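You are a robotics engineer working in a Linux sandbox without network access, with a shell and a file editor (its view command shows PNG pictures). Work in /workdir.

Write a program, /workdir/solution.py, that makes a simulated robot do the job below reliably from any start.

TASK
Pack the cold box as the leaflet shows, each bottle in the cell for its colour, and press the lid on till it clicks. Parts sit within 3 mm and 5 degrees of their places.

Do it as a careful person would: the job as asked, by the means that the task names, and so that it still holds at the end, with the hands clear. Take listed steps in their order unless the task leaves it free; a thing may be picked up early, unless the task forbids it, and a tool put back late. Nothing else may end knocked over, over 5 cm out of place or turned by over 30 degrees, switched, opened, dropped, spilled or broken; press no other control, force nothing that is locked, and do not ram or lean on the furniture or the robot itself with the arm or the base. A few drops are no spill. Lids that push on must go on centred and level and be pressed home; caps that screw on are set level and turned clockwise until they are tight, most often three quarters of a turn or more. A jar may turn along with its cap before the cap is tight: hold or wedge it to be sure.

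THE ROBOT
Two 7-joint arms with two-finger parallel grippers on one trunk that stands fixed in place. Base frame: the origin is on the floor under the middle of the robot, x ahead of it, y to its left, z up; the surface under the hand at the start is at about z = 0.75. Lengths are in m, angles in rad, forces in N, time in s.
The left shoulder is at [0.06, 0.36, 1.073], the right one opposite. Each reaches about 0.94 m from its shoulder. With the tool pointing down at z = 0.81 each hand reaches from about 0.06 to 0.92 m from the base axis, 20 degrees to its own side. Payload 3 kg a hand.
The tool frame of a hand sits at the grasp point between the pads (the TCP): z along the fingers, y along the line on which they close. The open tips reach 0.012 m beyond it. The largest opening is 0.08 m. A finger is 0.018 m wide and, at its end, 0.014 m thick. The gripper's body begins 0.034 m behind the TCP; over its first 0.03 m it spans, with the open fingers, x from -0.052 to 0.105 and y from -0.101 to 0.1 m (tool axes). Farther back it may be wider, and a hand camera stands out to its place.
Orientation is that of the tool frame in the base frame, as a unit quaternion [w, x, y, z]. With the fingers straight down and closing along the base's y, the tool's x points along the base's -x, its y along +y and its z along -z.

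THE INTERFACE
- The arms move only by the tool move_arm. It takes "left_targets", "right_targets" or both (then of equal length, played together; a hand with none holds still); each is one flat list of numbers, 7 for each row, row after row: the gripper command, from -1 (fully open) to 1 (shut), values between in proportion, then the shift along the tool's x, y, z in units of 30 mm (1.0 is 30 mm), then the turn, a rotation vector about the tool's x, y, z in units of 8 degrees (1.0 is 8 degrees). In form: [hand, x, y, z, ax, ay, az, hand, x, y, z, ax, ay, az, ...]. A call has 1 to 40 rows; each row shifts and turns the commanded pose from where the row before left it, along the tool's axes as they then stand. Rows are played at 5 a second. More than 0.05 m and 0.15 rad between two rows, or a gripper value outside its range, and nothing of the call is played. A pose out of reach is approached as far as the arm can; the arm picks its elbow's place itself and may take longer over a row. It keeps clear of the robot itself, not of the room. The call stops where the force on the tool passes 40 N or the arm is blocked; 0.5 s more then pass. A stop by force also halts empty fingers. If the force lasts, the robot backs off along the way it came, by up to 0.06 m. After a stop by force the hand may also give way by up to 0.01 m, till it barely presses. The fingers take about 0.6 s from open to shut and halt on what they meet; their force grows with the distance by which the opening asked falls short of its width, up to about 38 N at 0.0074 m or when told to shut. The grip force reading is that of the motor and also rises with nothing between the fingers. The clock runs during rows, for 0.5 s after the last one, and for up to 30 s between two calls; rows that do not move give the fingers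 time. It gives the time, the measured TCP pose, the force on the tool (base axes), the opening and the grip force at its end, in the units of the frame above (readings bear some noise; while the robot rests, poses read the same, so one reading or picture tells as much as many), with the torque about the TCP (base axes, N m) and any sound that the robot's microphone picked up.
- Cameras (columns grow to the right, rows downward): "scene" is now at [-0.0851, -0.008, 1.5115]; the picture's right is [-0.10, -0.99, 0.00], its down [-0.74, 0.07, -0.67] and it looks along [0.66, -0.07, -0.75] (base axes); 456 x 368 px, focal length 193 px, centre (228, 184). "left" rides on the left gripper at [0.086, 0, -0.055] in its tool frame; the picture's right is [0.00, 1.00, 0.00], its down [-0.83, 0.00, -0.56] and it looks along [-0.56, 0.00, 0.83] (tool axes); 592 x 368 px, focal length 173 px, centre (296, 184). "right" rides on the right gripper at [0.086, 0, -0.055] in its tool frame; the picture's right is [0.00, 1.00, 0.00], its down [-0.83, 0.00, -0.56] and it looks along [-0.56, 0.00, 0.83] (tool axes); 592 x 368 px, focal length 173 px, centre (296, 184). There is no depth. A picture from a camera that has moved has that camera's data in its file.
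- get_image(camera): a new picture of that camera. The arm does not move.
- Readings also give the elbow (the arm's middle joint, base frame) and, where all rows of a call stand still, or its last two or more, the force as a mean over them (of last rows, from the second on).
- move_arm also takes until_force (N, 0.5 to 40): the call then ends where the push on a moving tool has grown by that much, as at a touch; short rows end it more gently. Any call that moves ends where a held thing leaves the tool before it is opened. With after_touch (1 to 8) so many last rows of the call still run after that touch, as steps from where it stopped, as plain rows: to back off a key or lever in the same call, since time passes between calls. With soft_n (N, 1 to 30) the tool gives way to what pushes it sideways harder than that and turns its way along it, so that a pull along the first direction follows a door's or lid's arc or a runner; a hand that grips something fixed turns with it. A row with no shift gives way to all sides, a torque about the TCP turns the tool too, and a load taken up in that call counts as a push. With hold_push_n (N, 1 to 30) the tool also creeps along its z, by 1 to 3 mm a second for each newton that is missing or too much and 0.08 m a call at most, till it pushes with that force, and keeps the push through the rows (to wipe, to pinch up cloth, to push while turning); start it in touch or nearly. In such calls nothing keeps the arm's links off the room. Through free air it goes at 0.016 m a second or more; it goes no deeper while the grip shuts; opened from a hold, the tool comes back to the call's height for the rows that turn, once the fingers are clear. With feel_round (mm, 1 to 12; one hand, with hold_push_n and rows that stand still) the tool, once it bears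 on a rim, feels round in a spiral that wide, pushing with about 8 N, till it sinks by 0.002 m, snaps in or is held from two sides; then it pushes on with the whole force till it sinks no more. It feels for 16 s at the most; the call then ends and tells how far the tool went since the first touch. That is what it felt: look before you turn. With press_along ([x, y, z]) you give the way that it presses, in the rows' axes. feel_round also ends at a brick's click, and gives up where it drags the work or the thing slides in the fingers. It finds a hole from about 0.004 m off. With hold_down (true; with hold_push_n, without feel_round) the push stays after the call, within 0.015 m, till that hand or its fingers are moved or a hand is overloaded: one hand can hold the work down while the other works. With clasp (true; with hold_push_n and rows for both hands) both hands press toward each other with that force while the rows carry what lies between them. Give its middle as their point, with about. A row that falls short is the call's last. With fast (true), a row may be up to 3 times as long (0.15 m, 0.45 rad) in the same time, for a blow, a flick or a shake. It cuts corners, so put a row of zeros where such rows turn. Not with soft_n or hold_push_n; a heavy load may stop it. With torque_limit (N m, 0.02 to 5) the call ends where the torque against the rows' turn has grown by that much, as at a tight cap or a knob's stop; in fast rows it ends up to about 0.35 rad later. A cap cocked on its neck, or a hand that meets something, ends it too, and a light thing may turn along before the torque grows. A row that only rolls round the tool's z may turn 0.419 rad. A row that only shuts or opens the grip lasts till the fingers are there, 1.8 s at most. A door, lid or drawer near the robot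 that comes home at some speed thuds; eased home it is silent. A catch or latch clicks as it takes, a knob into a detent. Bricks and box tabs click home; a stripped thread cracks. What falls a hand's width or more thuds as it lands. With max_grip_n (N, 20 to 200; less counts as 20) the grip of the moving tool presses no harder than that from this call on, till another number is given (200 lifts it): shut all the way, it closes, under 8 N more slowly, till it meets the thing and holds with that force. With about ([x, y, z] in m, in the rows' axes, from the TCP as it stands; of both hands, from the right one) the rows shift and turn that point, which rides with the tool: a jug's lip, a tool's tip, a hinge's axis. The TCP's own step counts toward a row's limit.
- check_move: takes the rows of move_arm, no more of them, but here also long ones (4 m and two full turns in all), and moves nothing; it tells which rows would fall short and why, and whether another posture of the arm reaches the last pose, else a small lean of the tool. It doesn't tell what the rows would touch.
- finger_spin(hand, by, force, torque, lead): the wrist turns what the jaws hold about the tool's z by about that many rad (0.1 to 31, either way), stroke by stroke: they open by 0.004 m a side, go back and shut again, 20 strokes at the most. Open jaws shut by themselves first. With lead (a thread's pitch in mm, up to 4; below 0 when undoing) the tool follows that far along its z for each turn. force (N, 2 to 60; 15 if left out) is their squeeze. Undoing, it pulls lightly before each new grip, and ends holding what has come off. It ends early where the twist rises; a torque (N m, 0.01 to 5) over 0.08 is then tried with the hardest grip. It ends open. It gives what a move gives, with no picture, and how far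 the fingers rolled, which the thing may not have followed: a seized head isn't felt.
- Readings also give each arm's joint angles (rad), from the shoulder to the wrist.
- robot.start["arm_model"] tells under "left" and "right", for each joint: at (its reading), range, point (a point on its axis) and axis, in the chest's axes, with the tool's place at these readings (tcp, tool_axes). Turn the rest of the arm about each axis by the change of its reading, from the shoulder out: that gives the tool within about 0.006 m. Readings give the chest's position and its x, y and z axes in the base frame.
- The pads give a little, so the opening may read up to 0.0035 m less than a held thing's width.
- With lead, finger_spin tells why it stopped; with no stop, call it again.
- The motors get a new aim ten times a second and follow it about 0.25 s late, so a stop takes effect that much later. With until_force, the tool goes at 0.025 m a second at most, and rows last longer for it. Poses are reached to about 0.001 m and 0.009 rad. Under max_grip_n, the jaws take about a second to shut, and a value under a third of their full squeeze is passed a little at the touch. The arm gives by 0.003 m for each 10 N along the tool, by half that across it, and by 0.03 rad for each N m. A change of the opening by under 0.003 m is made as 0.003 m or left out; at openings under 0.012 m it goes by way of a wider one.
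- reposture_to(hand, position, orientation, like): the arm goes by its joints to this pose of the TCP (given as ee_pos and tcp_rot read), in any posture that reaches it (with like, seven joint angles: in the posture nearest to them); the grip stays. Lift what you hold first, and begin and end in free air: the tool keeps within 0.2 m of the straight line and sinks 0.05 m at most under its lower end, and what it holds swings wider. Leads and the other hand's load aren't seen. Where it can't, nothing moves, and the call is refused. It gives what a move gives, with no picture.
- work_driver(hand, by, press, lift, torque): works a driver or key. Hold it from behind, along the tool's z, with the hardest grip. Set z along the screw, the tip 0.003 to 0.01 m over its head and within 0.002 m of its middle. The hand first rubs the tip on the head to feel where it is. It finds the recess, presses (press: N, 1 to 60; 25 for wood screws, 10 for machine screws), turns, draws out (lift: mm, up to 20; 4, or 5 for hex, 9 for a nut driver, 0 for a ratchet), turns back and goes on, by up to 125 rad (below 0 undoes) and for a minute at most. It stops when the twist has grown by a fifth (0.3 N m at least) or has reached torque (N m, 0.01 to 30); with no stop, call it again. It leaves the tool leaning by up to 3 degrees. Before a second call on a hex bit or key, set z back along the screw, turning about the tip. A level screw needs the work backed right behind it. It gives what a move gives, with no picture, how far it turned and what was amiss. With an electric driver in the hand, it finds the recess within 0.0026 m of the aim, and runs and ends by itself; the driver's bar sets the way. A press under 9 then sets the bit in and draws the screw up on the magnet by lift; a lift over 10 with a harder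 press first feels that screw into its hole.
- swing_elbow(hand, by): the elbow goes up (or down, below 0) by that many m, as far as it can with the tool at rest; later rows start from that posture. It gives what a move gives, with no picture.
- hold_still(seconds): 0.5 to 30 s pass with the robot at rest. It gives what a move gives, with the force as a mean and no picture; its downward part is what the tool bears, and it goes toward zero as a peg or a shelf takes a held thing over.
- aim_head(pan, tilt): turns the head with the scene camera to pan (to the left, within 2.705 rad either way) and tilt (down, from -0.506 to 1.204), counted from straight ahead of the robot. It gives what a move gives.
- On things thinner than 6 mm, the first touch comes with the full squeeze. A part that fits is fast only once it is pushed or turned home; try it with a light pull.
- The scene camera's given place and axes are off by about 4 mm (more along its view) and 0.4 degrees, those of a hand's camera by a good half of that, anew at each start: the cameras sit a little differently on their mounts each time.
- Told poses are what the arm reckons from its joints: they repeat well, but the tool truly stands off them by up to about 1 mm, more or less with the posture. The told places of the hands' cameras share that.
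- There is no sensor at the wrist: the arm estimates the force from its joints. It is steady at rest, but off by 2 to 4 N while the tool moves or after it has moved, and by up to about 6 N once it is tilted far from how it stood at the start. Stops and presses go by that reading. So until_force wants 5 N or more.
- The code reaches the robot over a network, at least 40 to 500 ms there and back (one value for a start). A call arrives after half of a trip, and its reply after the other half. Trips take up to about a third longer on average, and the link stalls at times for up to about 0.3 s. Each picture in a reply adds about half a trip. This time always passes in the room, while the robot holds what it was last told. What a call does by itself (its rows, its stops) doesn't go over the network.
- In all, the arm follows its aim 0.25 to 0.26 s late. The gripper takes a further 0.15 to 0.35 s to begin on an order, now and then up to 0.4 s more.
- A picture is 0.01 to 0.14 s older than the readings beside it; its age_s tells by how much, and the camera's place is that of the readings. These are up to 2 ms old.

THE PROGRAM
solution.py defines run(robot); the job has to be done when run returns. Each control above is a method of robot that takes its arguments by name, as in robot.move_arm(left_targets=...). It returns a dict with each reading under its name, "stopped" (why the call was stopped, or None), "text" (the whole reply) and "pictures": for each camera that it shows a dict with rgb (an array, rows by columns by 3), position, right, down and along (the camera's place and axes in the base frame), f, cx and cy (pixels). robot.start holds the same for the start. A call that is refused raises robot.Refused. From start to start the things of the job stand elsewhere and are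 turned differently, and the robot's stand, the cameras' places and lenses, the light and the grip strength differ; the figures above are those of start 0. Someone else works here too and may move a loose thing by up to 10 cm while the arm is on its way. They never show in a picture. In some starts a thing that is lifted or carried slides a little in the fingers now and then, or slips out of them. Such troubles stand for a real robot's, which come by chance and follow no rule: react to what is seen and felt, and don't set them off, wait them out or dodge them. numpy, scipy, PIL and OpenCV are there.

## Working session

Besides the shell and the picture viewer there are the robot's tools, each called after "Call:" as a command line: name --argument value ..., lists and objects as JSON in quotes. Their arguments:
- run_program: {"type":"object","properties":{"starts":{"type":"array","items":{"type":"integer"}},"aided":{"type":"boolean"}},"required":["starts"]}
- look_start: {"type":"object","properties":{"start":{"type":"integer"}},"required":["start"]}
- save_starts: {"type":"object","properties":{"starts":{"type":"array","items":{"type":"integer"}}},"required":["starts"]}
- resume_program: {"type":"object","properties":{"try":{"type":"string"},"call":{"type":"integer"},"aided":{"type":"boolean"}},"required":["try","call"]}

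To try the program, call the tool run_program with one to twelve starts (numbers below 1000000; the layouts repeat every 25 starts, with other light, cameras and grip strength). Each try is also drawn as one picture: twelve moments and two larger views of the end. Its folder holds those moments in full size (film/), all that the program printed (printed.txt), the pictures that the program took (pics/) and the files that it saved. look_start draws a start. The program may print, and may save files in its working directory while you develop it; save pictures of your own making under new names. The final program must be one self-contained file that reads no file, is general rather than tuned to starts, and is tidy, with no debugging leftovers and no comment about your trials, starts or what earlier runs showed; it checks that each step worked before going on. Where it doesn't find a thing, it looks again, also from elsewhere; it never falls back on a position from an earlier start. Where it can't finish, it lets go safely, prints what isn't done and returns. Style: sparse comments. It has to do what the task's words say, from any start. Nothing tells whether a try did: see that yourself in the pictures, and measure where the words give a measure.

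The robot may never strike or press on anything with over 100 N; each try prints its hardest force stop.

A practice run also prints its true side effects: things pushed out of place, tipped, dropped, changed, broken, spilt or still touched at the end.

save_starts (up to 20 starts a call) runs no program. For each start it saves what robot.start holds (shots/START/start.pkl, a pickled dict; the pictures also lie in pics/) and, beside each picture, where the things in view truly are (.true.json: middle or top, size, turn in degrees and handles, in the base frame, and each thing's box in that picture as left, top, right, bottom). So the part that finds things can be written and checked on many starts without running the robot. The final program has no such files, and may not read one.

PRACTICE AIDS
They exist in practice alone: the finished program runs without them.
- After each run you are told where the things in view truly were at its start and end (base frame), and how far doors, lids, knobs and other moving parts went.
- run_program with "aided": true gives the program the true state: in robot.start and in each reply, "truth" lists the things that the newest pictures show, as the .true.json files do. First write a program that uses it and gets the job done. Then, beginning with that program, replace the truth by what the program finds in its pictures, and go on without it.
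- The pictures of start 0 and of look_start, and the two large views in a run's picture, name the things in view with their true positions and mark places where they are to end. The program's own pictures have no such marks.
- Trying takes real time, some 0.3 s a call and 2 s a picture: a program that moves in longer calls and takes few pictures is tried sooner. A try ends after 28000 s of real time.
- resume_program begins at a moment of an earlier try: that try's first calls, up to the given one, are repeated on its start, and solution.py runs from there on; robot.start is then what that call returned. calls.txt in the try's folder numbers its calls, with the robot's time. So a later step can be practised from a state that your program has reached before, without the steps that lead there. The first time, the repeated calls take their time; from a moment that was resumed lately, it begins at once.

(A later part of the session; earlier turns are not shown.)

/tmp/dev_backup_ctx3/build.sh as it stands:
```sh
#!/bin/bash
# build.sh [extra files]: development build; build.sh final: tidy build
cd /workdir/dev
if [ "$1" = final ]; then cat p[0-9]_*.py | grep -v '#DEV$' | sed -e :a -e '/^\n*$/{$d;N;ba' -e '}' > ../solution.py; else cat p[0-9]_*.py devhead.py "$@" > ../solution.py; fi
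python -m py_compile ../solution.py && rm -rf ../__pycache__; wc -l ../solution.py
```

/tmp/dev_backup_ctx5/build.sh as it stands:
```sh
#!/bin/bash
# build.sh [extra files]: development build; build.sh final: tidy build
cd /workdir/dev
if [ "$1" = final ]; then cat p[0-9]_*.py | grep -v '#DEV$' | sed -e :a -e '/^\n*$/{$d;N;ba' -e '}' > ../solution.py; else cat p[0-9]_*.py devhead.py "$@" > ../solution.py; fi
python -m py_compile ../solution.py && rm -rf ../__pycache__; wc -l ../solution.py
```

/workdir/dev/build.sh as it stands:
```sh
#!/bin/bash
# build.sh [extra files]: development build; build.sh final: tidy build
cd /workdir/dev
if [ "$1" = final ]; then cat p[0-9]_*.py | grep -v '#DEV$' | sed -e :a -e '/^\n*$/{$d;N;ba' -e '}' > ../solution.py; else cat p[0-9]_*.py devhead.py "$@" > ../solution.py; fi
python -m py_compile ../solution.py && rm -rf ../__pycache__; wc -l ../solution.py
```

```bash
cd /workdir/dev; cat p6_bench.py
```

```text
# ---------------------------------------------------------------- the workplace

# Places on the board to look at: x, y, distance, heading and slant.
BOTTLE_SIGHTS = [(0.2, -0.06, 0.3, 1.1, 0.3), (0.3, 0, 0.38, 1.57, 0.6), (0.42, -0.05, 0.3, 2.4, 0.35),
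                 (0.3, 0.07, 0.28, 1.57, 0.1)]
FURTHER_SIGHTS = [[(0.5, 0, 0.3, 1.57, 0.2), (0.35, -0.15, 0.28, 2.6, 0.1), (0.1, -0.1, 0.3, 2.6, 0.3)],
                  [(-0.1, -0.1, 0.32, 1.57, 0.3), (-0.3, -0.05, 0.32, 2.6, 0.4), (-0.25, 0, 0.35, 1.57, 0.6)]]
LID_SIGHTS = [[(-0.31, -0.06, 0.3, 1.7, 0.45), (-0.31, -0.06, 0.28, 2.8, 0.45)],
              [(-0.25, -0.06, 0.4, 2.2, 0.7), (-0.25, -0.06, 0.4, 1.4, 0.4)],
              [(0.3, -0.05, 0.4, 1.57, 0.4), (0.2, -0.05, 0.4, 2.4, 0.4)]]


class Bench:
    """What the robot knows of the things in front of it, and how it moves and looks among them."""

    def __init__(self, robot):
        self.robot = robot
        self.arms = [Arm(robot, side) for side in ('left', 'right')]
        self.head = Camera('scene')
        self.things = []
        self.box = self.board = self.backdrop = self.leaflet = None

    def others(self, *left_out):
        return [t for t in self.things if t not in left_out]

    def place_of(self, x, y, z=0.0, yaw=0.0):
        return self.board.at @ flat(x, y, z, yaw)

    def nearest_arm(self, point):
        return min(self.arms, key=lambda arm: abs(np.linalg.norm((point - arm.shoulder)[:2]) - 0.5))

    def route(self, arm, goal):
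        points = hand_points(arm.width)
        if arm.load:
            points = np.vstack([points, carry(arm.hold, arm.load.shape.hull)])
        return find_route(arm, arm.aim, goal, points, self.others(arm.load))

    def follow(self, arm, stops):
        """Travels along a route, with the other arm out of the way."""
        for other in self.arms:
            if other is not arm and not other.parked:
                self.park(other)
        arm.parked = False
        stopped = arm.move(*stops)
        dev_joints(arm)  #DEV
        if stopped or arm.short_of(stops[-1]):
            if stopped in (None, 'out of reach', 'fell short'):
                arm.shunned.append(stops[-1])
            raise Trouble(f'the {arm.side} hand did not get through ({stopped or "out of reach"})')

    def travel(self, arm, goal):
        stops = self.route(arm, goal)
        if stops is None:
            arm.shunned.append(goal)
            raise Trouble(f'no free way for the {arm.side} hand')
        self.follow(arm, stops)

    def park(self, arm):
        for way, out in ((PARKED, 0.38), (PARKED + 0.15, 0.42), (PARKED, 0.44), (PARKED, 0.38)):
            way *= arm.sign
            home = pose(arm.shoulder + (out * np.cos(way), out * np.sin(way), 0), tool_axes(way))
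            stops = self.route(arm, home)
            if stops and not arm.move(*stops):
                arm.parked = True
                if arm.is_contorted():
                    arm.straighten()
                return
            arm.move(shifted(arm.aim, 0.03 * unit(home[:3, 3] - arm.aim[:3, 3]) + 0.02 * UP), until_force=10)
        raise Trouble(f'the {arm.side} hand does not get out of the way')

    def snap(self, arm):
        view = View(self.robot.get_image(camera=arm.side)['pictures'][arm.side], arm.camera, arm.opening)
        dev_keep(view)  #DEV
        return view

    def look(self, arm, point, distance, heading, slant):
        """A list with a view of the point, or an empty one where the arm has no way to look there."""
        if arm.is_contorted():
            self.park(arm)
        points, tried = hand_points(arm.width), 0
        for T in viewpoints(arm, point, distance, heading, slant):
            if clearance([T], points, self.things) > 0.035 and arm_clearance(arm, [T], self.things) > 0.035:
                stops, tried = self.route(arm, T), tried + 1
                if stops:
                    self.follow(arm, stops)
                    return [self.snap(arm)]
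                if tried > 6:
                    break
        return []

    def look_round(self, sights, arm=None):
        """Views of places on the board, each given as x, y, distance, heading and slant."""
        views = []
        for x, y, distance, heading, slant in sights:
            point = self.place_of(x, y, 0.04)[:3, 3]
            arm = arm or self.nearest_arm(point)
            self.get_ready(arm)
            views += self.look(arm, point, distance, yaw_of(self.board.at) + heading, slant)
        return views

    def start_views(self):
        pictures = self.robot.start['pictures']
        return [View(pictures['scene'], self.head)] + [View(pictures[a.side], a.camera, a.opening) for a in self.arms]

    def locate_board(self):
        views = self.start_views()
        for pan in (0.0, 0.5, -0.5, 1.0, None):
            (score, guess), *_ = find_board(views, TABLE)
            fit = Fit(SHAPES['box'], guess, (0.012, 0.012, 0.001, 0, 0, 0.025), views)
            dev('board', score, fit.match)  #DEV
            if score > 1.2:
                self.box, self.board, self.backdrop = (Thing(k, fit.at) for k in ('box', 'board', 'backdrop'))
                self.things = [self.box, self.board, self.backdrop]
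                return
            if pan is not None:
                for arm in self.arms:
                    if not arm.parked:
                        self.park(arm)
                self.robot.aim_head(pan=pan, tilt=0.75)
                views.append(View(self.robot.get_image(camera='scene')['pictures']['scene'], self.head))
        raise Trouble('the box is not in sight')

    def get_ready(self, arm):
        """Calibrates the arm's camera on the box, unless that is done. Returns the views that it took."""
        views = []
        middle = self.box.middle()
        for sights in (((-0.8, 0.24, 0.5), (0, 0.34, 0.5), (0.8, 0.24, 0.5)), ((0.4, 0.3, 0.3), (-0.4, 0.3, 0.7))):
            if arm.camera.known:
                break
            for aside, distance, slant in sights:
                views += self.look(arm, middle, distance, arm.bearing(middle) + aside, slant)
            if len(views) > 1:
                fit = calibrate(self.box, views, self.others(self.box))
                arm.camera.known = fit.match > 0.6
                if arm.camera.known:
                    self.box.at = fit.at
        if not arm.camera.known:
            raise Trouble(f'the {arm.side} camera does not make out the box')
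        return views

    def survey(self):
        """Finds everything, and returns the leaflet's cells for the bottles."""
        self.locate_board()
        unseen = Thing('leaflet', self.place_of(0.35, 0.18))
        self.things.append(unseen)
        arm = self.nearest_arm(self.place_of(0.3, 0)[:3, 3])
        views = self.get_ready(arm)
        self.board.at = self.backdrop.at = self.box.at
        self.things += [Thing(kind, self.place_of(x, y, 0, yaw)) for kind, x, y, yaw in HOLDERS]
        views += self.look_round(BOTTLE_SIGHTS, arm)
        self.things.remove(unseen)
        cells = self.study_leaflet(arm, views)
        self.seek_bottles([colour for *_, colour in cells], views)
        self.seek_lid()
        return cells

    def study_leaflet(self, arm, views):
        for distance, aside in ((0.2, 0), (0.17, 0.3), (0.25, -0.3)):
            fit = find_leaflet(self.board, views, self.others(self.leaflet))
            self.leaflet = self.leaflet or Thing('leaflet', fit.at)
            self.leaflet.at, self.things = fit.at, self.others(self.leaflet) + [self.leaflet]
            steps = carry(fit.at @ SLANT, (0, -0.02, 0))
            for view in self.look(arm, steps, distance, yaw_of(fit.at) + np.pi / 2 + aside, 0.85):
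                views.append(view)
                self.leaflet.at = Fit(self.leaflet.shape, fit.at, (0.004, 0.004, 0.003, 0.02, 0.003, 0.02), views[-4:],
                                      self.others(self.leaflet)).at
                cells = read_leaflet(self.leaflet, view)
                if cells:
                    return cells
        raise Trouble('the leaflet cannot be read')

    def loose(self, name):
        return [t for t in self.things if name in (t.name, t.kind) and not t.packed]

    def seek_bottles(self, wanted, views):
        """Finds the loose bottles, looking from more places while one of the wanted colours is missing."""
        views = list(views)
        for sights in ([], *FURTHER_SIGHTS):
            views += self.look_round(sights)
            self.things = self.others(*self.loose('bottle'))
            self.things += find_bottles(self.board, views, self.things, wanted)
            missing = list(wanted)
            for bottle in self.loose('bottle'):
                missing.remove(bottle.colour)
            if all([self.pick_out(Thing('bottle', None, colour), views) for colour in missing]):
                return

    def pick_out(self, thing, views):
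        """Adds a missing thing to those that are known, if the views show it."""
        fit = find_fallen(thing, self.board, views, self.things)
        if fit: dev('fallen', thing.name, fit.match, fit.count, carry(inv(self.board.at) @ fit.at, thing.shape.middle) * 1e3, (inv(self.board.at) @ fit.at)[:3, 2]); dev_pack(self, thing.kind.split()[-1])  #DEV
        if fit is None or fit.match < 0.7 or fit.count < 60:
            return False
        thing.at = fit.at
        self.things.append(thing)
        return True

    def seek_fallen(self, kind, count, views):
        """Finds the loose ice packs or the logger, looking from more places while one is missing."""
        views = list(views)
        for sights in ([], BOTTLE_SIGHTS, *FURTHER_SIGHTS):
            views += self.look_round(sights)
            for part in self.loose(kind):
                fit = Fit(part.shape, part.at, (0.002, 0.002, 0.001, 0.02, 0.02, 0.02), views, self.others(part))
                dev('still', kind, fit.match, fit.count)  #DEV
                if fit.count > 40 and fit.match < 0.7:
                    self.things.remove(part)
            if all([self.pick_out(Thing(kind, None), views) for _ in range(count - len(self.loose(kind)))]):
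                return

    def seek_lid(self):
        for sights in LID_SIGHTS:
            views = self.look_round(sights)
            self.things = self.others(*self.loose('lid'))
            fit = find_lid(self.board, views, self.things)
            if fit and fit.match > 0.6:
                dev('lid', fit.match, carry(inv(self.board.at), fit.at[:3, 3]) * 1e3, np.degrees(yaw_of(inv(self.board.at) @ fit.at)))  #DEV
                self.things.append(Thing('lid', fit.at))
                return
```

```bash
cd /workdir/dev; cat p7_hand.py
```

```text
# ---------------------------------------------------------------- handling

class Fitting:
    """How a part goes in: the heights over its place where it gets tight, how far to sway it there,
    and the height under which it can't fall over any more."""

    def __init__(self, spots, sway, guided):
        self.spots, self.sway, self.guided = spots, np.array(sway), guided


FITTINGS = {'long divider': Fitting((0.044, 0.0385), (0.0013, 0.0012), 0.037),
            'short divider': Fitting((0.068, 0.055, 0.028), (0.0013, 0.0007), 0.023),
            'ice pack': Fitting((0.067, 0.043), (0.0012, 0.0012), 0.02),
            'logger': Fitting((0.044,), (0.0012, 0.0012), 0.02),
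            'bottle': Fitting((0.066,), (0.0012, 0.0012), 0.015),
            'lid': Fitting((0.018, 0.010), (0.002, 0.002), 0.0065)}
CLICK_FORCE = 35
OVER_CAPS = 0.058  # the height over its seat at which the lid clears the packed bottles


def descent(T, depth, step):
    return [raised(T, -d) for d in np.linspace(0, depth, int(np.ceil(depth / step)) + 1)[1:]]


def threading(start, end, spots, sway, gently=0.008):
    """Legs of offsets from a part's place that lead it down from start to end, swaying at the tight spots."""
    def straight(high, low, step):
        return [(0, 0, h) for h in np.linspace(high, low, int(np.ceil(max(0, high - low) / step)) + 1)[1:]]

    legs = []
    for spot in (s for s in spots if start > s > end):
        depths = np.linspace(-0.0008, 0.005, 31)
        sizes = np.interp(depths, (0, 0.0012, 0.004, 0.005), (0, 1, 1, 0))[:, None]
        waves = sizes * sway * np.sin(2 * np.pi * np.arange(len(depths))[:, None] / (13, 7.5))
        legs += [straight(start, spot + 0.001, 0.003), list(np.c_[waves, spot - depths])]
        start = spot - depths[-1]
    slow = min(start, end + gently)
    return legs + [straight(start, slow, 0.004) + straight(slow, end, 0.0016)]


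def clearly_better(fit, than):
    return fit.merit > than.merit + 0.08 * than.count + 3


class Handler(Bench):
    """Picks things up, carries them and puts them down."""

    def side_view(self, arm, thing, slant):
        headings = yaw_of(thing.at) + np.array([0.5, -0.5]) * np.pi
        heading = headings[np.cos(headings - arm.bearing(thing.middle())).argmax()]
        return self.look(arm, thing.middle(), 0.17 if 'divider' in thing.kind else 0.22, heading, slant)

    def refit(self, thing, views):
        """Measures a resting thing anew; it has to be about where it was thought to be."""
        others = self.others(thing)
        if thing.kind == 'bottle':
            fit, far = (fit_bottle(thing.at, self.board, views, others, spread) for spread in (0.002, 0.008))
        else:
            spread = (0.003, 0.003, 0.001, 0.01, 0.01, 0.02) if thing.kind == 'lid' else (0.002, 0.0015, 0.0007, 0.02, 0.01, 0.012)
            fit, far = (Fit(thing.shape, thing.at, k * np.array(spread), views, others) for k in (1, 4))
        dev('refit', thing.name, np.array(fit.matches) * 100, fit.count, fit.moved * 1e3, fit.merit, far.merit, shows_colour(views[-1], thing, fit.at, others))  #DEV
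        fit = far if clearly_better(far, fit) else fit
        if fit.matches[-1] < 0.55 or shows_colour(views[-1], thing, fit.at, others) < 0.4:
            raise Trouble(f'the {thing.name} is not where it was')
        thing.at = fit.at

    def pick(self, plan):
        arm, thing, grips = plan.arm, plan.thing, GRIPS[plan.thing.kind]
        self.get_ready(arm)
        if arm.is_contorted():
            self.park(arm)
        arm.width = grips.width + 2 * grips.gape
        loaded = np.vstack([hand_points(grips.width), carry(inv(plan.style), thing.shape.hull)])
        if not find_route(arm, raised(plan.grasp(), 0.05), raised(plan.target @ plan.style, 0.085), loaded, self.others(thing)):
            arm.shunned += [plan.grasp(), plan.target @ plan.style]
            raise Trouble(f'no free way for the {thing.name}')
        views = [] if isinstance(thing.shape, Round) else self.side_view(arm, thing, 0.7)
        for _ in range(2):
            before = plan.grasp()
            self.travel(arm, raised(before, HOVER))
            self.refit(thing, views + [self.snap(arm)])
            plan.face(before)
            grasp = plan.grasp()
            if np.linalg.norm(grasp[:3, 3] - before[:3, 3]) < 0.01:
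                break
        if clearance([grasp], hand_points(arm.width), self.things) < 0:
            raise Trouble(f'no room for the fingers at the {thing.name}')
        arm.move(raised(grasp, HOVER - 0.008))
        arm.feel(descent(arm.aim, HOVER - 0.008, 0.005), 2)
        if arm.reply['stopped'] or arm.short_of(grasp, 0.002): dev('DESC', untwist(inv(grasp) @ arm.at) * 1e3, arm.force, arm.reply['stopped']); self.snap(arm)  #DEV
        if arm.short_of(grasp, 0.005):
            arm.shunned.append(grasp)
            arm.move(raised(arm.at, HOVER))
            raise Trouble(f'the fingers did not get down to the {thing.name}')
        thing.at = thing.at @ plan.spin
        arm.jaws(0)
        local = inv(thing.at) @ arm.at
        arm.hold = plan.hold = inv(pose(local[:3, 3] * (1, 0, 1), tool_axes(0, np.arctan2(local[0, 2], -local[2, 2]))))
        dev('shut', arm.opening * 1e3, arm.reply[arm.side + '_finger_force'], local[:3, 3] * 1e3)  #DEV
        arm.load, arm.origin = thing, thing.at
        if not grips.holds(arm.opening):
            raise Trouble(f'the fingers missed the {thing.name}')
        stopped = arm.play([raised(arm.aim, h) for h in (0.005, 0.015, 0.03, 0.05)])
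        if stopped or not grips.holds(arm.opening):
            raise Trouble(f'the {thing.name} did not come up')

    def scoop(self, plan):
        """Takes up a fallen ice pack."""
        arm, pack = plan.arm, plan.thing
        self.get_ready(arm)
        arm.width = plan.width
        views = self.side_view(arm, pack, 0.7)
        self.travel(arm, plan.approach()[0])
        self.refit(pack, views + [self.snap(arm)])
        way = plan.approach()
        arm.move(way[0])
        arm.feel(way, 2)
        dev('under', untwist(inv(way[-1]) @ arm.at) * 1e3, arm.force); self.snap(arm); dev_pack(self)  #DEV
        if arm.short_of(way[-1], 0.004):
            arm.shunned.append(way[-1])
            arm.move(way[0])
            raise Trouble('the fingers did not get round the edge of the ice pack')
        arm.jaws(0)
        dev('shut', arm.opening * 1e3, arm.force); self.snap(arm); dev_pack(self)  #DEV
        arm.load, arm.origin = pack, plan.target
        arm.hold = plan.hold = inv(plan.style)
        stopped = arm.move(raised(arm.aim, 0.03 + 0.06 * plan.attack), step=0.004)
        dev('up', arm.opening * 1e3, arm.force); self.snap(arm); dev_pack(self)  #DEV
        if stopped or not GRIPS['ice pack'].holds(arm.opening):
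            raise Trouble('the ice pack did not come up')

    def gauge(self, plan):
        """Measures how the load sits in the fingers. Returns the view."""
        arm, thing, grips = plan.arm, plan.thing, GRIPS[plan.thing.kind]
        for _ in range(4):
            if thing.kind == 'lid' and grips.least < arm.opening < grips.width - 0.002:
                arm.rest()
        if not grips.holds(arm.opening):
            raise Trouble(f'the {thing.name} has left the fingers')
        view = self.snap(arm)
        fit, far = (Fit(thing.shape, view.tool @ plan.hold, (shift, 0.0007, shift, 0.005, pitch, 0.005),
                        [view], self.others(thing), jitter=0, pivot=inv(plan.hold)[:3, 3])
                    for shift, pitch in (grips.settling, (0.004, 0.08) if any(grips.settling) else (0, 0)))
        dev('gauge', fit.match, fit.count, fit.moved * 1e3, fit.merit, 'far', far.merit, far.moved * 1e3, arm.opening * 1e3)  #DEV
        if clearly_better(far, fit) and far.match > 0.5:
            fit, plan.hold = far, inv(view.tool) @ far.at
        arm.hold = inv(view.tool) @ fit.at if fit.match > 0.5 else plan.hold
        thing.at = view.tool @ arm.hold
        return view

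    def refit_box(self, views):
        """Measures the box as this posture of the arm sees it."""
        spread = (0.0015, 0.0015, 0.001, 0.003, 0.003, 0.005)
        fit = Fit(self.box.shape, self.board.at, spread, views, self.others(self.box), jitter=0)
        if fit.match > 0.5 and fit.count > 80:
            self.box.at = fit.at

    def let_go(self, arm, at, room=LET_GO):
        thing = arm.load
        arm.jaws(max(0.012, GRIPS[thing.kind].width + 2 * room))
        arm.load, thing.at = None, at
        arm.play([raised(arm.aim, h) for h in (0.006, 0.015, 0.03, HOVER)])

    def set_down(self, arm, place):
        """Lowers the load onto a place or into a holder till it touches, and lets go."""
        kind, tool = arm.load.kind, place @ inv(arm.hold)
        spots = HOLDER_SIZE[kind][2:] if kind in HOLDER_SIZE else ()
        self.travel(arm, raised(tool, 0.03))
        for attempt, sway in enumerate((0.0012, -0.0024, 0.004) if spots else (0, 0)):
            for leg in threading(0.03, -0.008, spots, sway, gently=0.016):
                if arm.feel([shifted(tool, step) for step in leg], 2 * attempt):
                    break
            height = arm.at[2, 3] - tool[2, 3]
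            dev('set', height * 1e3, arm.force)  #DEV
            if height < (0.02 if kind == 'lid' else 0.009):
                return self.let_go(arm, place, 0.006)
            arm.move(raised(tool, max(0.03, height + 0.01)))
        raise Trouble(f'something is in the way of the {arm.load.name}')

    def free_hand(self, arm):
        """After a mishap: puts the load back where it came from, or opens the empty fingers."""
        arm.rest()
        if GRIPS[arm.load.kind].holds(arm.opening):
            self.snap(arm); dev_tru(self, arm.load, inv(self.box.at) @ arm.at @ arm.hold)  #DEV
            self.set_down(arm, arm.origin)
        else:
            arm.move(raised(arm.aim, 0.02), until_force=10)
            self.let_go(arm, arm.origin, GRIPS[arm.load.kind].gape)

    def insert(self, plan, cell):
        """Puts the load into its cell, given in the box frame."""
        arm, thing, fitting = plan.arm, plan.thing, FITTINGS[plan.thing.kind]
        is_lid, aside = thing.kind == 'lid', 0.0

        def tool(x, y, height):
            return self.box.at @ cell @ pose((x + aside, y, height)) @ inv(arm.hold)

        def measure():
            view = self.gauge(plan)
            if not is_lid:
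                self.refit_box([view])

        def offset():
            return inv(self.box.at @ cell) @ arm.at @ arm.hold

        top, end = fitting.spots[0] + 0.006, plan.drop or -0.002
        spots = () if thing.kind == 'bottle' else fitting.spots
        self.travel(arm, tool(0, 0, OVER_CAPS if is_lid else top + 0.008))
        measure()
        for attempt, wider in enumerate((1, -1.3, 1.8, -2.4, 3, -1)):
            arm.move(tool(0, 0, top))
            measure()
            dev_tru(self, thing, cell)  #DEV
            arm.move(tool(0, 0, top))
            for leg in threading(top, end, spots, (np.sign(wider) if is_lid else wider) * fitting.sway):
                if arm.feel([tool(*step) for step in leg], attempt // 2):
                    break
            if not GRIPS[thing.kind].holds(arm.opening):
                break
            height = offset()[2, 3]
            dev('down', offset()[:3, 3] * 1e3, arm.force, arm.reply['stopped'] is not None)  #DEV
            if is_lid:
                self.gauge(plan)
                slope = offset()[2, 0]
                dev('slope', slope * 1e3, offset()[:3, 3] * 1e3); dev_tru(self, thing, cell)  #DEV
                if height < fitting.guided and abs(slope) < 0.012 and self.press_home(arm):
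                    break
                aside += 0.002 * np.clip(slope / 0.012, -1, 1)
            elif height < (fitting.guided if attempt > 1 or 'divider' in thing.kind else plan.drop + 0.004):
                break
            else:
                self.snap(arm); dev_tru(self, thing, cell)  #DEV
                spots = (height + 0.001, *(s for s in fitting.spots if s < height - 0.005))
                top = height + 0.006
        else:
            arm.move(tool(0, 0, OVER_CAPS if is_lid else fitting.spots[0] + 0.02))
            raise Trouble(f'the {thing.name} does not go in')
        self.let_go(arm, self.box.at @ cell)

    def press_home(self, arm):
        """Presses down firmly, and tells whether it clicked."""
        arm.heard = ''
        arm.play(descent(arm.aim, 0.03, 0.001), until_force=CLICK_FORCE)
        dev('press', arm.force, arm.heard)  #DEV
        return 'snap' in arm.heard or 'click' in arm.heard

    def inspect(self, plan):
        """How far the highest end of a part that was put in stands over its place."""
        arm, thing = plan.arm, plan.thing
        views = [self.snap(arm)]
        if 'divider' in thing.kind or thing.kind == 'lid':
            views += self.side_view(arm, thing, 0.5 if 'divider' in thing.kind else 1.0)
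        fit = Fit(thing.shape, thing.at, (0.001, 0.001, 0.008, 0.02, 0.04, 0.01), views, self.others(thing))
        if 'divider' in thing.kind and fit.match < 0.8:
            hung = [thing.at @ pose((0, 0, 0.022), turn([0, slope, 0])) for slope in (0, 0.28, -0.28)]
            other = best_fit(thing.shape, hung, (0.003, 0.002, 0.004, 0.04, 0.03, 0.015), views, self.others(thing))
            dev('hung', other.match, other.merit, fit.merit)  #DEV
            fit = other if clearly_better(other, fit) and other.match > fit.match else fit
        dev('check', thing.name, fit.match, fit.count, fit.moved * 1e3, fit.doubt * 1e3, shows_colour(views[0], thing, fit.at, self.others(thing))); dev_tru(self, thing, inv(self.box.at) @ thing.at)  #DEV
        if fit.match < 0.4:
            raise Trouble(f'the {thing.name} is not seen in its place')
        ends = np.array([(s * thing.shape.hull[:, 0].max(), 0, 0) for s in (1, -1)])
        return (carry(inv(thing.at) @ fit.at, ends)[:, 2] - 2 * np.hypot(fit.doubt[2], ends[0, 0] * fit.doubt[4])).max(), fit.at

    def push_down(self, plan, force):
        """Presses on a part in its place with shut fingertips."""
        arm, thing = plan.arm, plan.thing
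        tips = pose((plan.style[0, 3], 0.006, thing.shape.height + 0.012), plan.style[:3, :3])
        arm.width = 0
        self.travel(arm, raised(thing.at @ tips, 0.04))
        arm.play(descent(arm.aim, 0.044 + 0.0004 * force, 0.0015), until_force=force)
        arm.move(raised(arm.at, 0.04))
```

```bash
cd /workdir/dev; cat p8_job.py devhead.py; cat lg.sh; cat lab.py; cat t10.py; cat mv.py
```

```text
# ---------------------------------------------------------------- the job

STEPS = ([('long divider', flat(0, 0, FLOOR))]
         + [('short divider', flat(side * SLOT_X, 0, FLOOR, np.pi / 2)) for side in (-1, 1)]
         + [('ice pack', flat(side * POCKET_X, 0, FLOOR, np.pi / 2)) for side in (-1, 1)]
         + [('logger', flat(*HOLE, FLOOR))])
LAST_STEP = ('lid', flat(0, 0, SHOULDER))
TRIES = 7


class Packer(Handler):
    """Takes the leaflet's steps in turn, and tries again where one goes wrong."""

    def __init__(self, robot):
        super().__init__(robot)
        self.to_do = [*STEPS, ('bottles', None), LAST_STEP]

    def easiest(self, things, targets, limit=np.inf):
        plan = None
        for thing in things if targets else []:
            plan = plan_carry(thing, targets, self.arms, self.things, plan.cost if plan else limit) or plan
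        return plan

    def free_places(self, thing):
        """Places on the board where the thing may be stood, the near and roomy ones first."""
        yaws = [0] if thing.kind == 'bottle' else np.arange(12) * np.pi / 12
        around = self.others(thing, self.board)
        if thing.kind in HOLDER_SIZE:
            holders = [self.place_of(x, y, 0, yaw) for kind, x, y, yaw in HOLDERS if kind == thing.kind]
            return [T for T in holders if gap(carry(T, thing.shape.hull), around) > 0.002]
        places = []
        for (x, y), yaw in itertools.product(patch(-0.35, 0.35, -0.16, 0.05, 0.035), yaws):
            T = self.place_of(x, y, 0, yaw)
            points = carry(T, thing.shape.hull)
            room = min(gap(points, around), 4 * gap(points[points[:, 2] < T[2, 3] + 0.001] + 0.012 * UP, [self.board]) - 0.005)
            if room > 0.012:
                places.append((np.linalg.norm(T[:3, 3] - thing.at[:3, 3]) - 20 * min(room, 0.035), T))
        return [T for _, T in sorted(places, key=lambda p: p[0])]

    def stopover(self, things, target):
        """A plan that brings one of the things to a free place from which it can go on to the target."""
        plans = []
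        for thing in things:
            stops, others = [], self.others(thing)
            for T in self.free_places(thing):
                crowded = any(np.linalg.norm(untwist(inv(S) @ T) * (1, 1, 1, 0, 0, 0.15)) < 0.07 for S, _ in stops)
                if not crowded and len(stops) < (10 if thing.kind == 'bottle' else 40):
                    there = Thing(thing.kind, T)
                    onward = plan_carry(there, [(target, 0)], self.arms, others + [there])
                    stops.append((T, onward.cost + 2 * np.linalg.norm(T[:3, 3] - thing.at[:3, 3]) if onward else np.inf))
            plans.append(self.easiest([thing], [stop for stop in stops if stop[1] < np.inf]))
        return min(filter(None, plans), key=lambda p: p.cost, default=None)

    def bring_within_reach(self, name, target):
        """Rearranges things until there is a good grip that takes such a part to the target; returns that plan."""
        for _ in range(6):
            things = self.loose(name)
            if not things:
                raise Trouble(f'the {name} is not in sight')
            plan = self.easiest(things, [(target, 0)])
            if plan and (plan.cost < 2.5 or plan.thing.restood or name in HOLDER_SIZE and tilt_of(plan.thing.at) < 0.2):
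                break
            move = self.stopover([t for t in things if not t.restood or not plan], target)
            if plan and not (move and move.cost < plan.cost + 1.5):
                break
            if move is None and name == 'lid':
                self.draw_nearer(things[0])
                continue
            if move is None and name == 'ice pack':
                scoops = (plan_scoop(pack, self.free_places(pack), self.arms, self.things) for pack in things)
                move = next(filter(None, scoops), None)
            move = move or self.clear_neighbour(things)
            if move is None:
                break
            self.restand(move)
        if plan is None:
            raise Trouble(f'no grip on the {name}')
        return plan

    def restand(self, plan):
        if isinstance(plan, Scoop):
            dev_scoop(plan, self)  #DEV
            self.scoop(plan)
        else:
            dev_plan('STAGE', plan, self)  #DEV
            self.pick(plan)
        self.travel(plan.arm, raised(plan.target, 0.04) @ inv(plan.arm.hold))
        self.gauge(plan)
        self.set_down(plan.arm, plan.target)
        plan.thing.restood = True

    def clear_neighbour(self, things):
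        """A plan that takes a bottle away from beside one of the things."""
        def distance(bottle):
            return min(np.linalg.norm(bottle.middle() - thing.middle()) for thing in things)

        for bottle in sorted((b for b in self.loose('bottle') if b not in things and distance(b) < 0.13), key=distance):
            places = [T for T in self.free_places(bottle) if distance(Thing('bottle', T)) > 0.13]
            plan = self.easiest([bottle], [(T, 0) for T in places[:24:3]])
            if plan:
                return plan
        return None

    def draw_nearer(self, lid):
        """Slides a lid that lies out of reach toward the robot, with the fingertips on its top."""
        arm = min(self.arms, key=lambda a: np.linalg.norm(lid.middle() - a.shoulder))
        self.get_ready(arm)
        arm.width = 0
        self.refit(lid, self.side_view(arm, lid, 0.7))
        spots = carry(lid.at, np.insert(patch(-0.09, 0.09, -0.04, 0.04), 2, LID_BODY, axis=1))
        touches = [pose(spot, tool_axes(arm.bearing(spot), lean)) @ pose((-0.009, 0, -0.012))
                   for spot in spots for lean in (0.3, 0.45, 0.6)]
        options = []
        for T, awkward in zip(touches, arm.solve(touches)[1]):
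            if (awkward < np.inf and clearance([raised(T, 0.008)], hand_points(0), self.things) > 0.007
                    and clearance([T], PALM, self.things) > 0.008):
                options += [(cost + 0.01 * awkward, T, slide) for cost, slide in self.slides(lid, arm, T[:3, 3])]
        if not options:
            raise Trouble('the lid is out of reach')
        _, touch, slide = min(options, key=lambda o: o[0])
        dev('DRAW', carry(inv(lid.at), touch[:3, 3]) * 1e3, np.degrees(np.arccos(-touch[2, 2])), slide @ self.board.at[:3, :3] * 1e3)  #DEV
        self.travel(arm, raised(touch, 0.025))
        arm.play(descent(arm.aim, 0.032, 0.002), until_force=6)
        dev('touch', (arm.at[:3, 3] - touch[:3, 3]) * 1e3, arm.force)  #DEV
        arm.play([arm.aim] * 5 + arm.between(arm.aim, shifted(arm.aim, slide), 0.003), hold_push_n=9,
                 press_along=[float(v) for v in -arm.aim[2, :3]])
        dev('drawn', (arm.at[:3, 3] - touch[:3, 3]) * 1e3, arm.force); self.snap(arm)  #DEV
        arm.aim = arm.at
        arm.move(raised(arm.aim, 0.05))
        self.seek_lid()

    def slides(self, lid, arm, spot):
        """The shifts that a finger at this spot can give the lid without tipping it, each with its cost."""
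        around, lever = self.others(lid, self.board), spot - lid.at[:3, 3]
        rim = carry(lid.at, lid.shape.hull[lid.shape.hull[:, 2] == 0])
        for aside in np.radians(np.arange(-75, 76, 15)):
            way = turn([0, 0, arm.bearing(spot) + aside]) @ (-1, 0, 0)
            bearing = (spot + 0.04 * way) * (1, 1, 0) + (0, 0, lid.at[2, 3] + 0.01)
            for length in (0.02, 0.04, 0.06) if gap(bearing[None], [lid]) < 0 else ():
                slide = length * way
                if gap(rim + slide, around) < 0.012 or support(self.board, np.array([bearing, lid.at[:3, 3] + 0.04 * way]) + slide).any():
                    break
                yield np.linalg.norm(lid.at[:3, 3] + slide - arm.shoulder) + 0.4 * abs(np.cross(lever, way)[2]), slide

    def pack(self, name, cell):
        plan = self.bring_within_reach(name, self.box.at @ cell)
        cell = inv(self.box.at) @ plan.target
        dev_plan('PLAN', plan, self)  #DEV
        if name == 'lid':
            self.get_ready(plan.arm)
            self.refit_box(self.side_view(plan.arm, self.box, 0.7))
        self.pick(plan)
        self.insert(plan, cell)
        for force in (CLICK_FORCE if name == 'lid' else 8, None):
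            proud, seen_at = self.inspect(plan)
            if proud < (0.002 if 'divider' in name or name == 'lid' else 0.006):
                plan.thing.packed = True
                return
            if not force or proud > 0.02:
                break
            self.push_down(plan, force)
        plan.thing.at = seen_at
        raise Trouble(f'the {name} stands {1000 * proud:.0f} mm too high')

    def recover(self, name):
        """Frees the hands, and looks anew for what may lie elsewhere by now."""
        x, y, _ = carry(inv(self.board.at), min(self.arms, key=lambda arm: arm.parked).at[:3, 3])
        for arm in self.arms:
            if arm.load:
                self.free_hand(arm)
        names = [step for step, _ in self.to_do]
        if name in TINTS or 'bottle' in name:
            x, y = np.clip((x, y), (-0.2, -0.15), (0.45, 0.1))
            views = self.look_round([(x, y, 0.28, heading, 0.45) for heading in (0.7, 1.57, 2.5)] + BOTTLE_SIGHTS)
            for kind in TINTS:
                self.seek_fallen(kind, names.count(kind), views)
            self.seek_bottles([step.split()[0] for step in names if 'bottle' in step], views)
        elif name == 'lid' and not any(lid.at[2, 3] > TABLE + RIB for lid in self.loose('lid')):
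            self.seek_lid()

    def work(self):
        bottles = [(f'{colour} bottle', flat(column * CELL_X, row * CELL_Y, FLOOR)) for column, row, colour in self.survey()]
        self.to_do = [*STEPS, *bottles, LAST_STEP]
        failures = 0
        while self.to_do:
            name, cell = self.to_do[0]
            try:
                if failures:
                    self.recover(name)
                self.pack(name, cell)
                self.to_do, failures = self.to_do[1:], 0
            except Trouble as trouble:
                dev('TROUBLE', trouble)  #DEV
                failures += 1
                if failures == TRIES:
                    raise
                print(f'Trying again: {trouble}.')

    def withdraw(self, arm):
        """Leaves the hand empty and clear of everything."""
        try:
            if arm.load:
                self.free_hand(arm)
            if not arm.parked:
                self.park(arm)
        except (Trouble, self.robot.Refused):
            if arm.load:
                arm.feel(descent(arm.aim, 0.3, 0.005))
                self.let_go(arm, arm.at @ arm.hold)
            arm.move(raised(arm.aim, 0.05), until_force=10)


def run(robot):
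    packer = Packer(robot)
    robot.bench = packer  #DEV
    try:
        packer.work()
        print('The box is packed and shut.')
        dev('DONE')  #DEV
    except (Trouble, robot.Refused) as trouble:
        print(f'Stopped: {trouble}. Not done: {", ".join(name for name, _ in packer.to_do)}.')
        dev('FAILED', trouble)  #DEV
    for arm in sorted(packer.arms, key=lambda arm: arm.load is None):
        packer.withdraw(arm)

# ---- development only
import pickle as _pk, time as _tm
_kept = []
_robot = []
def _fmt(v):
    if isinstance(v, (float, np.floating)): return '%.3g' % v
    if isinstance(v, np.ndarray): return '[' + ' '.join('%.1f' % x if abs(x) < 1000 else '%.0f' % x for x in v.ravel()) + ']'
    return str(v)
def dev(*a):
    t = max([getattr(r, 'clock', 0) for r in _robot] + [0])
    with open('log.txt', 'a') as f: f.write('%5.1f #%d v%d ' % (t, _robot[0].n if _robot else 0, len(_kept) - 1) + ' '.join(_fmt(v) for v in a) + '\n')
def dev_keep(view):
    r = _robot[0].last_pic
    p = r['pictures'][view.camera.name]
    _pk.dump(dict(picture=p, name=view.camera.name, opening=view.opening, truth=r.get('truth'), mount=view.camera.mount, gains=view.camera.gains,
                  things=[(t.kind, t.at, t.colour, t.packed) for t in _robot[0].bench.things] if _robot[0].bench else []), open('v%03d.pkl' % len(_kept), 'wb'))
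    _kept.append(1)
class Rec:
    def __init__(s, r): s.r = r; s.start = r.start; s.Refused = r.Refused; s.clock = 0; s.n = 0; s.bench = None; s.keys = set(); _robot.append(s)
    def __getattr__(s, k):
        f = getattr(s.r, k)
        def g(**kw):
            out = f(**kw); s.n += 1
            s.clock = out.get('clock', s.clock)
            if k == 'get_image': s.last_pic = out
            if out.get('stopped') and 'as much as was asked' not in out['stopped']: dev('STOP', out['stopped'][:200])
            if 'out of reach' in out.get('text', ''): dev('REACH', [l for l in out['text'].split('\n') if 'out of reach' in l or ('joint angles' in l)])
            for key in out:
                if key not in s.start and key not in s.keys and 'stopped in' not in key and 'mean force' not in key: s.keys.add(key); dev('KEY', key, str(out[key])[:200])
                if 'sound' in key or 'heard' in key: dev('SOUND', key, out[key])
            return out
        return g
def restore(b, run, k):
    import glob
    d = glob.glob('/workdir/runs/' + run)[0]
    for j in range(k + 1):
        p = _pk.load(open(d + '/v%03d.pkl' % j, 'rb'))
        for a in b.arms:
            if a.side == p['name']: a.camera.mount, a.camera.gains, a.camera.known = p['mount'], p['gains'], True
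    b.things = []
    for kind, at, c, packed in p['things']:
        t = Thing(kind, at, c); t.packed = packed; b.things.append(t)
        if kind in ('box', 'board', 'backdrop', 'leaflet'): setattr(b, kind, t)
    for a in b.arms:
        a.parked = a.side != p['name']
        if not a.parked: a.width = p['opening']
def tru(b, name, frame=None):
    T = _robot[0].last_pic.get('truth') or []
    T = T['things'] if isinstance(T, dict) else T
    for t in T:
        if name in t['name']: dev('TRUTH', t['name'], carry(inv(b.box.at if frame is None else frame), t['centre']) * 1e3, t['size'], t['yaw'], t['tilt'], t['foot_top_z'])
def dev_off(arm, goal, off):
    d = goal[:3, 3] - arm.shoulder; r = unit(d * (1, 1, 0)); F = np.array([r, np.cross(UP, r), UP]) @ goal[:3, :3]
    with open('off.txt', 'a') as f: f.write('%s %d %d %.3f %.3f ' % (arm.side[0], _robot[0].n, arm.samples, np.hypot(*d[:2]), goal[2, 3]) + ' '.join('%.2f' % (v * 1e3) for v in np.r_[F @ off[:3], F @ off[3:]]) + '\n')
def dev_tru(b, thing, cell):
    T = _robot[0].last_pic.get('truth') or []
    T = T['things'] if isinstance(T, dict) else T
    box = [t for t in T if t['name'] == 'cold box']
    B = flat(*box[0]['centre'][:2], 0.759, np.radians(box[0]['yaw'])) if box else b.box.at
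    c = [(carry(inv(B @ cell), t['centre']) - (0, 0, t['size'][2] / 2), t) for t in T if thing.kind.split()[0] in t['name'] and t['name'] != 'cold box']
    if c:
        p, t = min(c, key=lambda o: np.linalg.norm(o[0][:2]))
        dev('   true', p * 1e3, 'tilt', t['tilt'], 'span %.0f' % ((t['foot_top_z'][1] - t['foot_top_z'][0] - t['size'][2]) * 1e3), 'boxerr', untwist(inv(B) @ b.box.at) * 1e3)
def dev_pack(b, name='ice pack'):
    T = _robot[0].last_pic.get('truth') or []
    T = T['things'] if isinstance(T, dict) else T
    for t in T:
        if name in t['name'] and 'board' not in t['name'] and abs(t['foot_top_z'][0] - .775) + abs(t['foot_top_z'][1] - .861) > .004: dev('   pack', carry(inv(b.board.at), t['centre']) * 1e3, 'tilt', t['tilt'], 'z', (np.array(t['foot_top_z']) - .759) * 1e3)
def dev_scoop(p, b):
    L = inv(b.board.at) @ p.grasp(); P = inv(b.board.at) @ p.target
    dev('SCOOP', p.arm.side, 'cost', p.cost, 'attack', np.degrees(p.attack), 'style', p.style[:3, 3] * 1e3, p.style[:3, 2], 'tcp', L[:3, 3] * 1e3, 'z', L[:3, 2], 'to', carry(P, p.thing.shape.middle) * 1e3, 'putz', (P @ p.style)[:3, 2])
def dev_plan(tag, plan, b):
    dev(tag, plan.thing.name, plan.arm.side, plan.style[:3, 3] * 1e3, 'lean', np.degrees(np.arctan2(plan.style[0, 2], -plan.style[2, 2])), 'skew', np.degrees(yaw_of(plan.spin)), 'drop', plan.drop, 'cost', plan.cost, 'from', carry(inv(b.board.at), plan.thing.at[:3, 3]) * 1e3, 'tilt', np.degrees(tilt_of(plan.thing.at)), 'to', carry(inv(b.board.at), plan.target[:3, 3]) * 1e3)
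def dev_joints(arm):
    q = arm.solve([arm.at])[0][0]; a, b = arm.chain(np.array([q, arm.joints]))[2][:, 3]
    with open('joints.txt', 'a') as f: f.write('%s %d %.0f %.0f %s %s\n' % (arm.side[0], _robot[0].n, np.linalg.norm(a - b) * 1e3, np.degrees(tilt_of(arm.at @ pose(axes=DOWN))), _fmt(arm.joints), _fmt(q)))
_run = run
def run(robot):
    import traceback
    try:
        _run(Rec(robot))
    except Exception:
        dev('CRASH', traceback.format_exc()[-700:])
#!/bin/bash
# lg.sh RUN PATTERN [FROM]
for d in /workdir/runs/$1; do echo "== $(basename $d)"; sed -n "/${3:-PLAN}/,\$p" $d/log.txt | grep -E "$2" | cut -c1-${W:-150}; done
"""dev: load the parts into one namespace"""
import glob,pickle,json,sys,time
for f in sorted(glob.glob('/workdir/dev/p[0-9]_*.py')): exec(compile(open(f).read(),f,'exec'))
from meas import tile
def truth(i):
    t={}
    for c in ['scene','right','left']:
        for x in json.load(open(f'/workdir/shots/{i%25}/pics/000_{c}.true.json'))['things']: t[(x['name'],tuple(x['centre']))]=x
    return list(t.values())
def true_box(i):
    T=truth(i); b=[x for x in T if x['name']=='cold box']
    if b: return flat(*b[0]['centre'][:2],.759,np.radians(b[0]['yaw']))
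    b=[x for x in T if x['name']=='long divider'][0]; return flat(*b['centre'][:2],.759,np.radians(b['yaw']))@pose((.03,.124,0))
def overlay(view,things,others=(),s=3,crop=True):
    im=cv2.resize(np.clip(view.rgb[...,::-1],0,255).astype(np.uint8),None,fx=s,fy=s,interpolation=cv2.INTER_CUBIC); allp=[]
    for t in things:
        _,px,_=visible_edges(view,view.eye,t.shape,t.at,[o for o in others if o is not t and o.kind!='backdrop']); allp.append(px)
        for a in px: cv2.circle(im,(int(a[0]*s),int(a[1]*s)),1,(0,0,255) if t.colour not in('pink','orange') else (255,255,0),-1)
    allp=np.vstack(allp) if allp else []
    if crop and len(allp):
        lo=np.maximum((allp.min(0)-12)*s,0).astype(int); hi=((allp.max(0)+12)*s).astype(int); im=im[lo[1]:hi[1],lo[0]:hi[0]]
    return im[::-1,::-1] if view.opening is not None else im

class FakeRobot:
    def __init__(s,i): s.start=pickle.load(open(f'/workdir/shots/{i}/start.pkl','rb'))
def true_things(i,T=None,B=None):
    B=true_box(i) if B is None else B; out=[Thing('box',B),Thing('board',B),Thing('backdrop',B)]
    for x in (T or truth(i)):
        n=x['name']; c=np.array(x['centre']); y=np.radians(x.get('yaw',0)); t=np.radians(x.get('tilt',0))
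        if 'bottle' in n:
            R=np.eye(3)
            if t>.1:
                d=yaw_of(B)+np.pi/2
                R=turn([0,0,d])@turn([0,t,0])
            out.append(Thing('bottle',pose(c-R[:,2]*.046,R),n.split()[0]))
        elif 'lid' in n: out.append(Thing('lid',flat(c[0],c[1],c[2]-.036,y)))
        elif 'leaflet' in n: out.append(Thing('leaflet',flat(c[0],c[1],.75,yaw_of(B))))
    for n,x,y,yaw in HOLDERS: out.append(Thing(n,B@flat(x,y,0,yaw)))
    return out

np.set_printoptions(suppress=True,linewidth=200)
def dev(*a):
    if VERB: print('   ',*[('%.3g'%v if isinstance(v,(float,np.floating)) else v.round(1) if isinstance(v,np.ndarray) else v) for v in a])
VERB=True
def load_run(run,ks=None,calibrated=False):
    d=glob.glob('/workdir/runs/'+run)[0]; cams={n:Camera(n) for n in('left','right','scene')}; V=[]
    for f in ([d+'/v%03d.pkl'%k for k in ks] if ks is not None else sorted(glob.glob(d+'/v*.pkl'))):
        p=pickle.load(open(f,'rb')); v=View(p['picture'],cams[p['name']],p['opening']); v.truth=p['truth']; V.append(v)
        v.things=[]
        for k,at,c,pk in p['things']: t=Thing(k,at,c); t.packed=pk; v.things.append(t)
        if calibrated: v.camera.mount=p['mount']; v.camera.gains=p['gains']; v.camera.known=True
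    return V
def bench(run,k,cls=None):
    v=load_run(run,[k],True)[0]; b=(cls or Packer)(FakeRobot(int(run.split('start')[1])%25)); b.things=v.things
    for t in b.things:
        if t.kind in('box','board','backdrop','leaflet'): setattr(b,t.kind,t)
    a=[a for a in b.arms if a.side==v.camera.name][0]; a.aim=a.at=v.tool; a.width=v.opening
    return b,a,v
def dev_plan(tag,p,b):
    print(tag,p.thing.name,p.arm.side,(p.style[:3,3]*1e3).round(),'lean %.0f cost %.1f'%(np.degrees(np.arctan2(p.style[0,2],-p.style[2,2])),p.cost),(carry(inv(b.board.at),p.target[:3,3])*1e3).round())
from lab import *
import lab; lab.VERB=False
b,a,v=bench(sys.argv[1],int(sys.argv[2]))
t=[x for x in b.loose('bottle') if tilt_of(x.at)>.3][0]
print(t.name,(inv(b.board.at)@t.at).round(3),(inv(b.board.at)@b.leaflet.at).round(3))
g=GRIPS['bottle']; styles=np.array([s for s,_ in g.styles]); spins=np.array(g.spins)
wide=hand_points(g.width+2*g.gape)
picks=(t.at@spins)[None]@styles[:,None]
print('bottle gap',{o.name:round(gap(carry(t.at,t.shape.hull),[o])*1e3,1) for o in b.others(t)})
for i,s in enumerate(styles):
    lean=np.degrees(np.arctan2(s[0,2],-s[2,2]))
    for k in (0,12):
        T=picks[i][k]
        if T[2,2]>0.05: continue
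        c={o.name:round(clearance([T],wide,[o])*1e3,1) for o in b.things}; c={k:v for k,v in c.items() if v<8}
        print('%.0f'%lean,k,'tilt %.0f'%np.degrees(np.arccos(-T[2,2])),c,[(round(arm.solve([T])[1][0],1),round(arm_clearance(arm,[T,raised(T,HOVER)],b.things),3)) for arm in b.arms])
import sys,pickle,cv2,numpy as np,glob
run,s,cols=sys.argv[1],float(sys.argv[2]),int(sys.argv[3])
d=glob.glob('/workdir/runs/'+run)[0]
fs=[d+'/v%03d.pkl'%int(k) for k in sys.argv[4:]] or sorted(glob.glob(d+'/v*.pkl'))
ims=[]
for f in fs:
    i=np.ascontiguousarray(pickle.load(open(f,'rb'))['picture']['rgb'][::-1,::-1,::-1]); i=cv2.resize(i,None,fx=s,fy=s,interpolation=cv2.INTER_CUBIC if s>1 else cv2.INTER_AREA)
    cv2.putText(i,f[-7:-4],(3,14),0,.5,(0,0,255),1); ims.append(i)
while len(ims)%cols: ims.append(ims[0]*0)
cv2.imwrite('/workdir/v/a.png',np.vstack([np.hstack(ims[i:i+cols]) for i in range(0,len(ims),cols)]))
```

```bash
cd /workdir/dev; ./build.sh
```

```text
2190 ../solution.py
```

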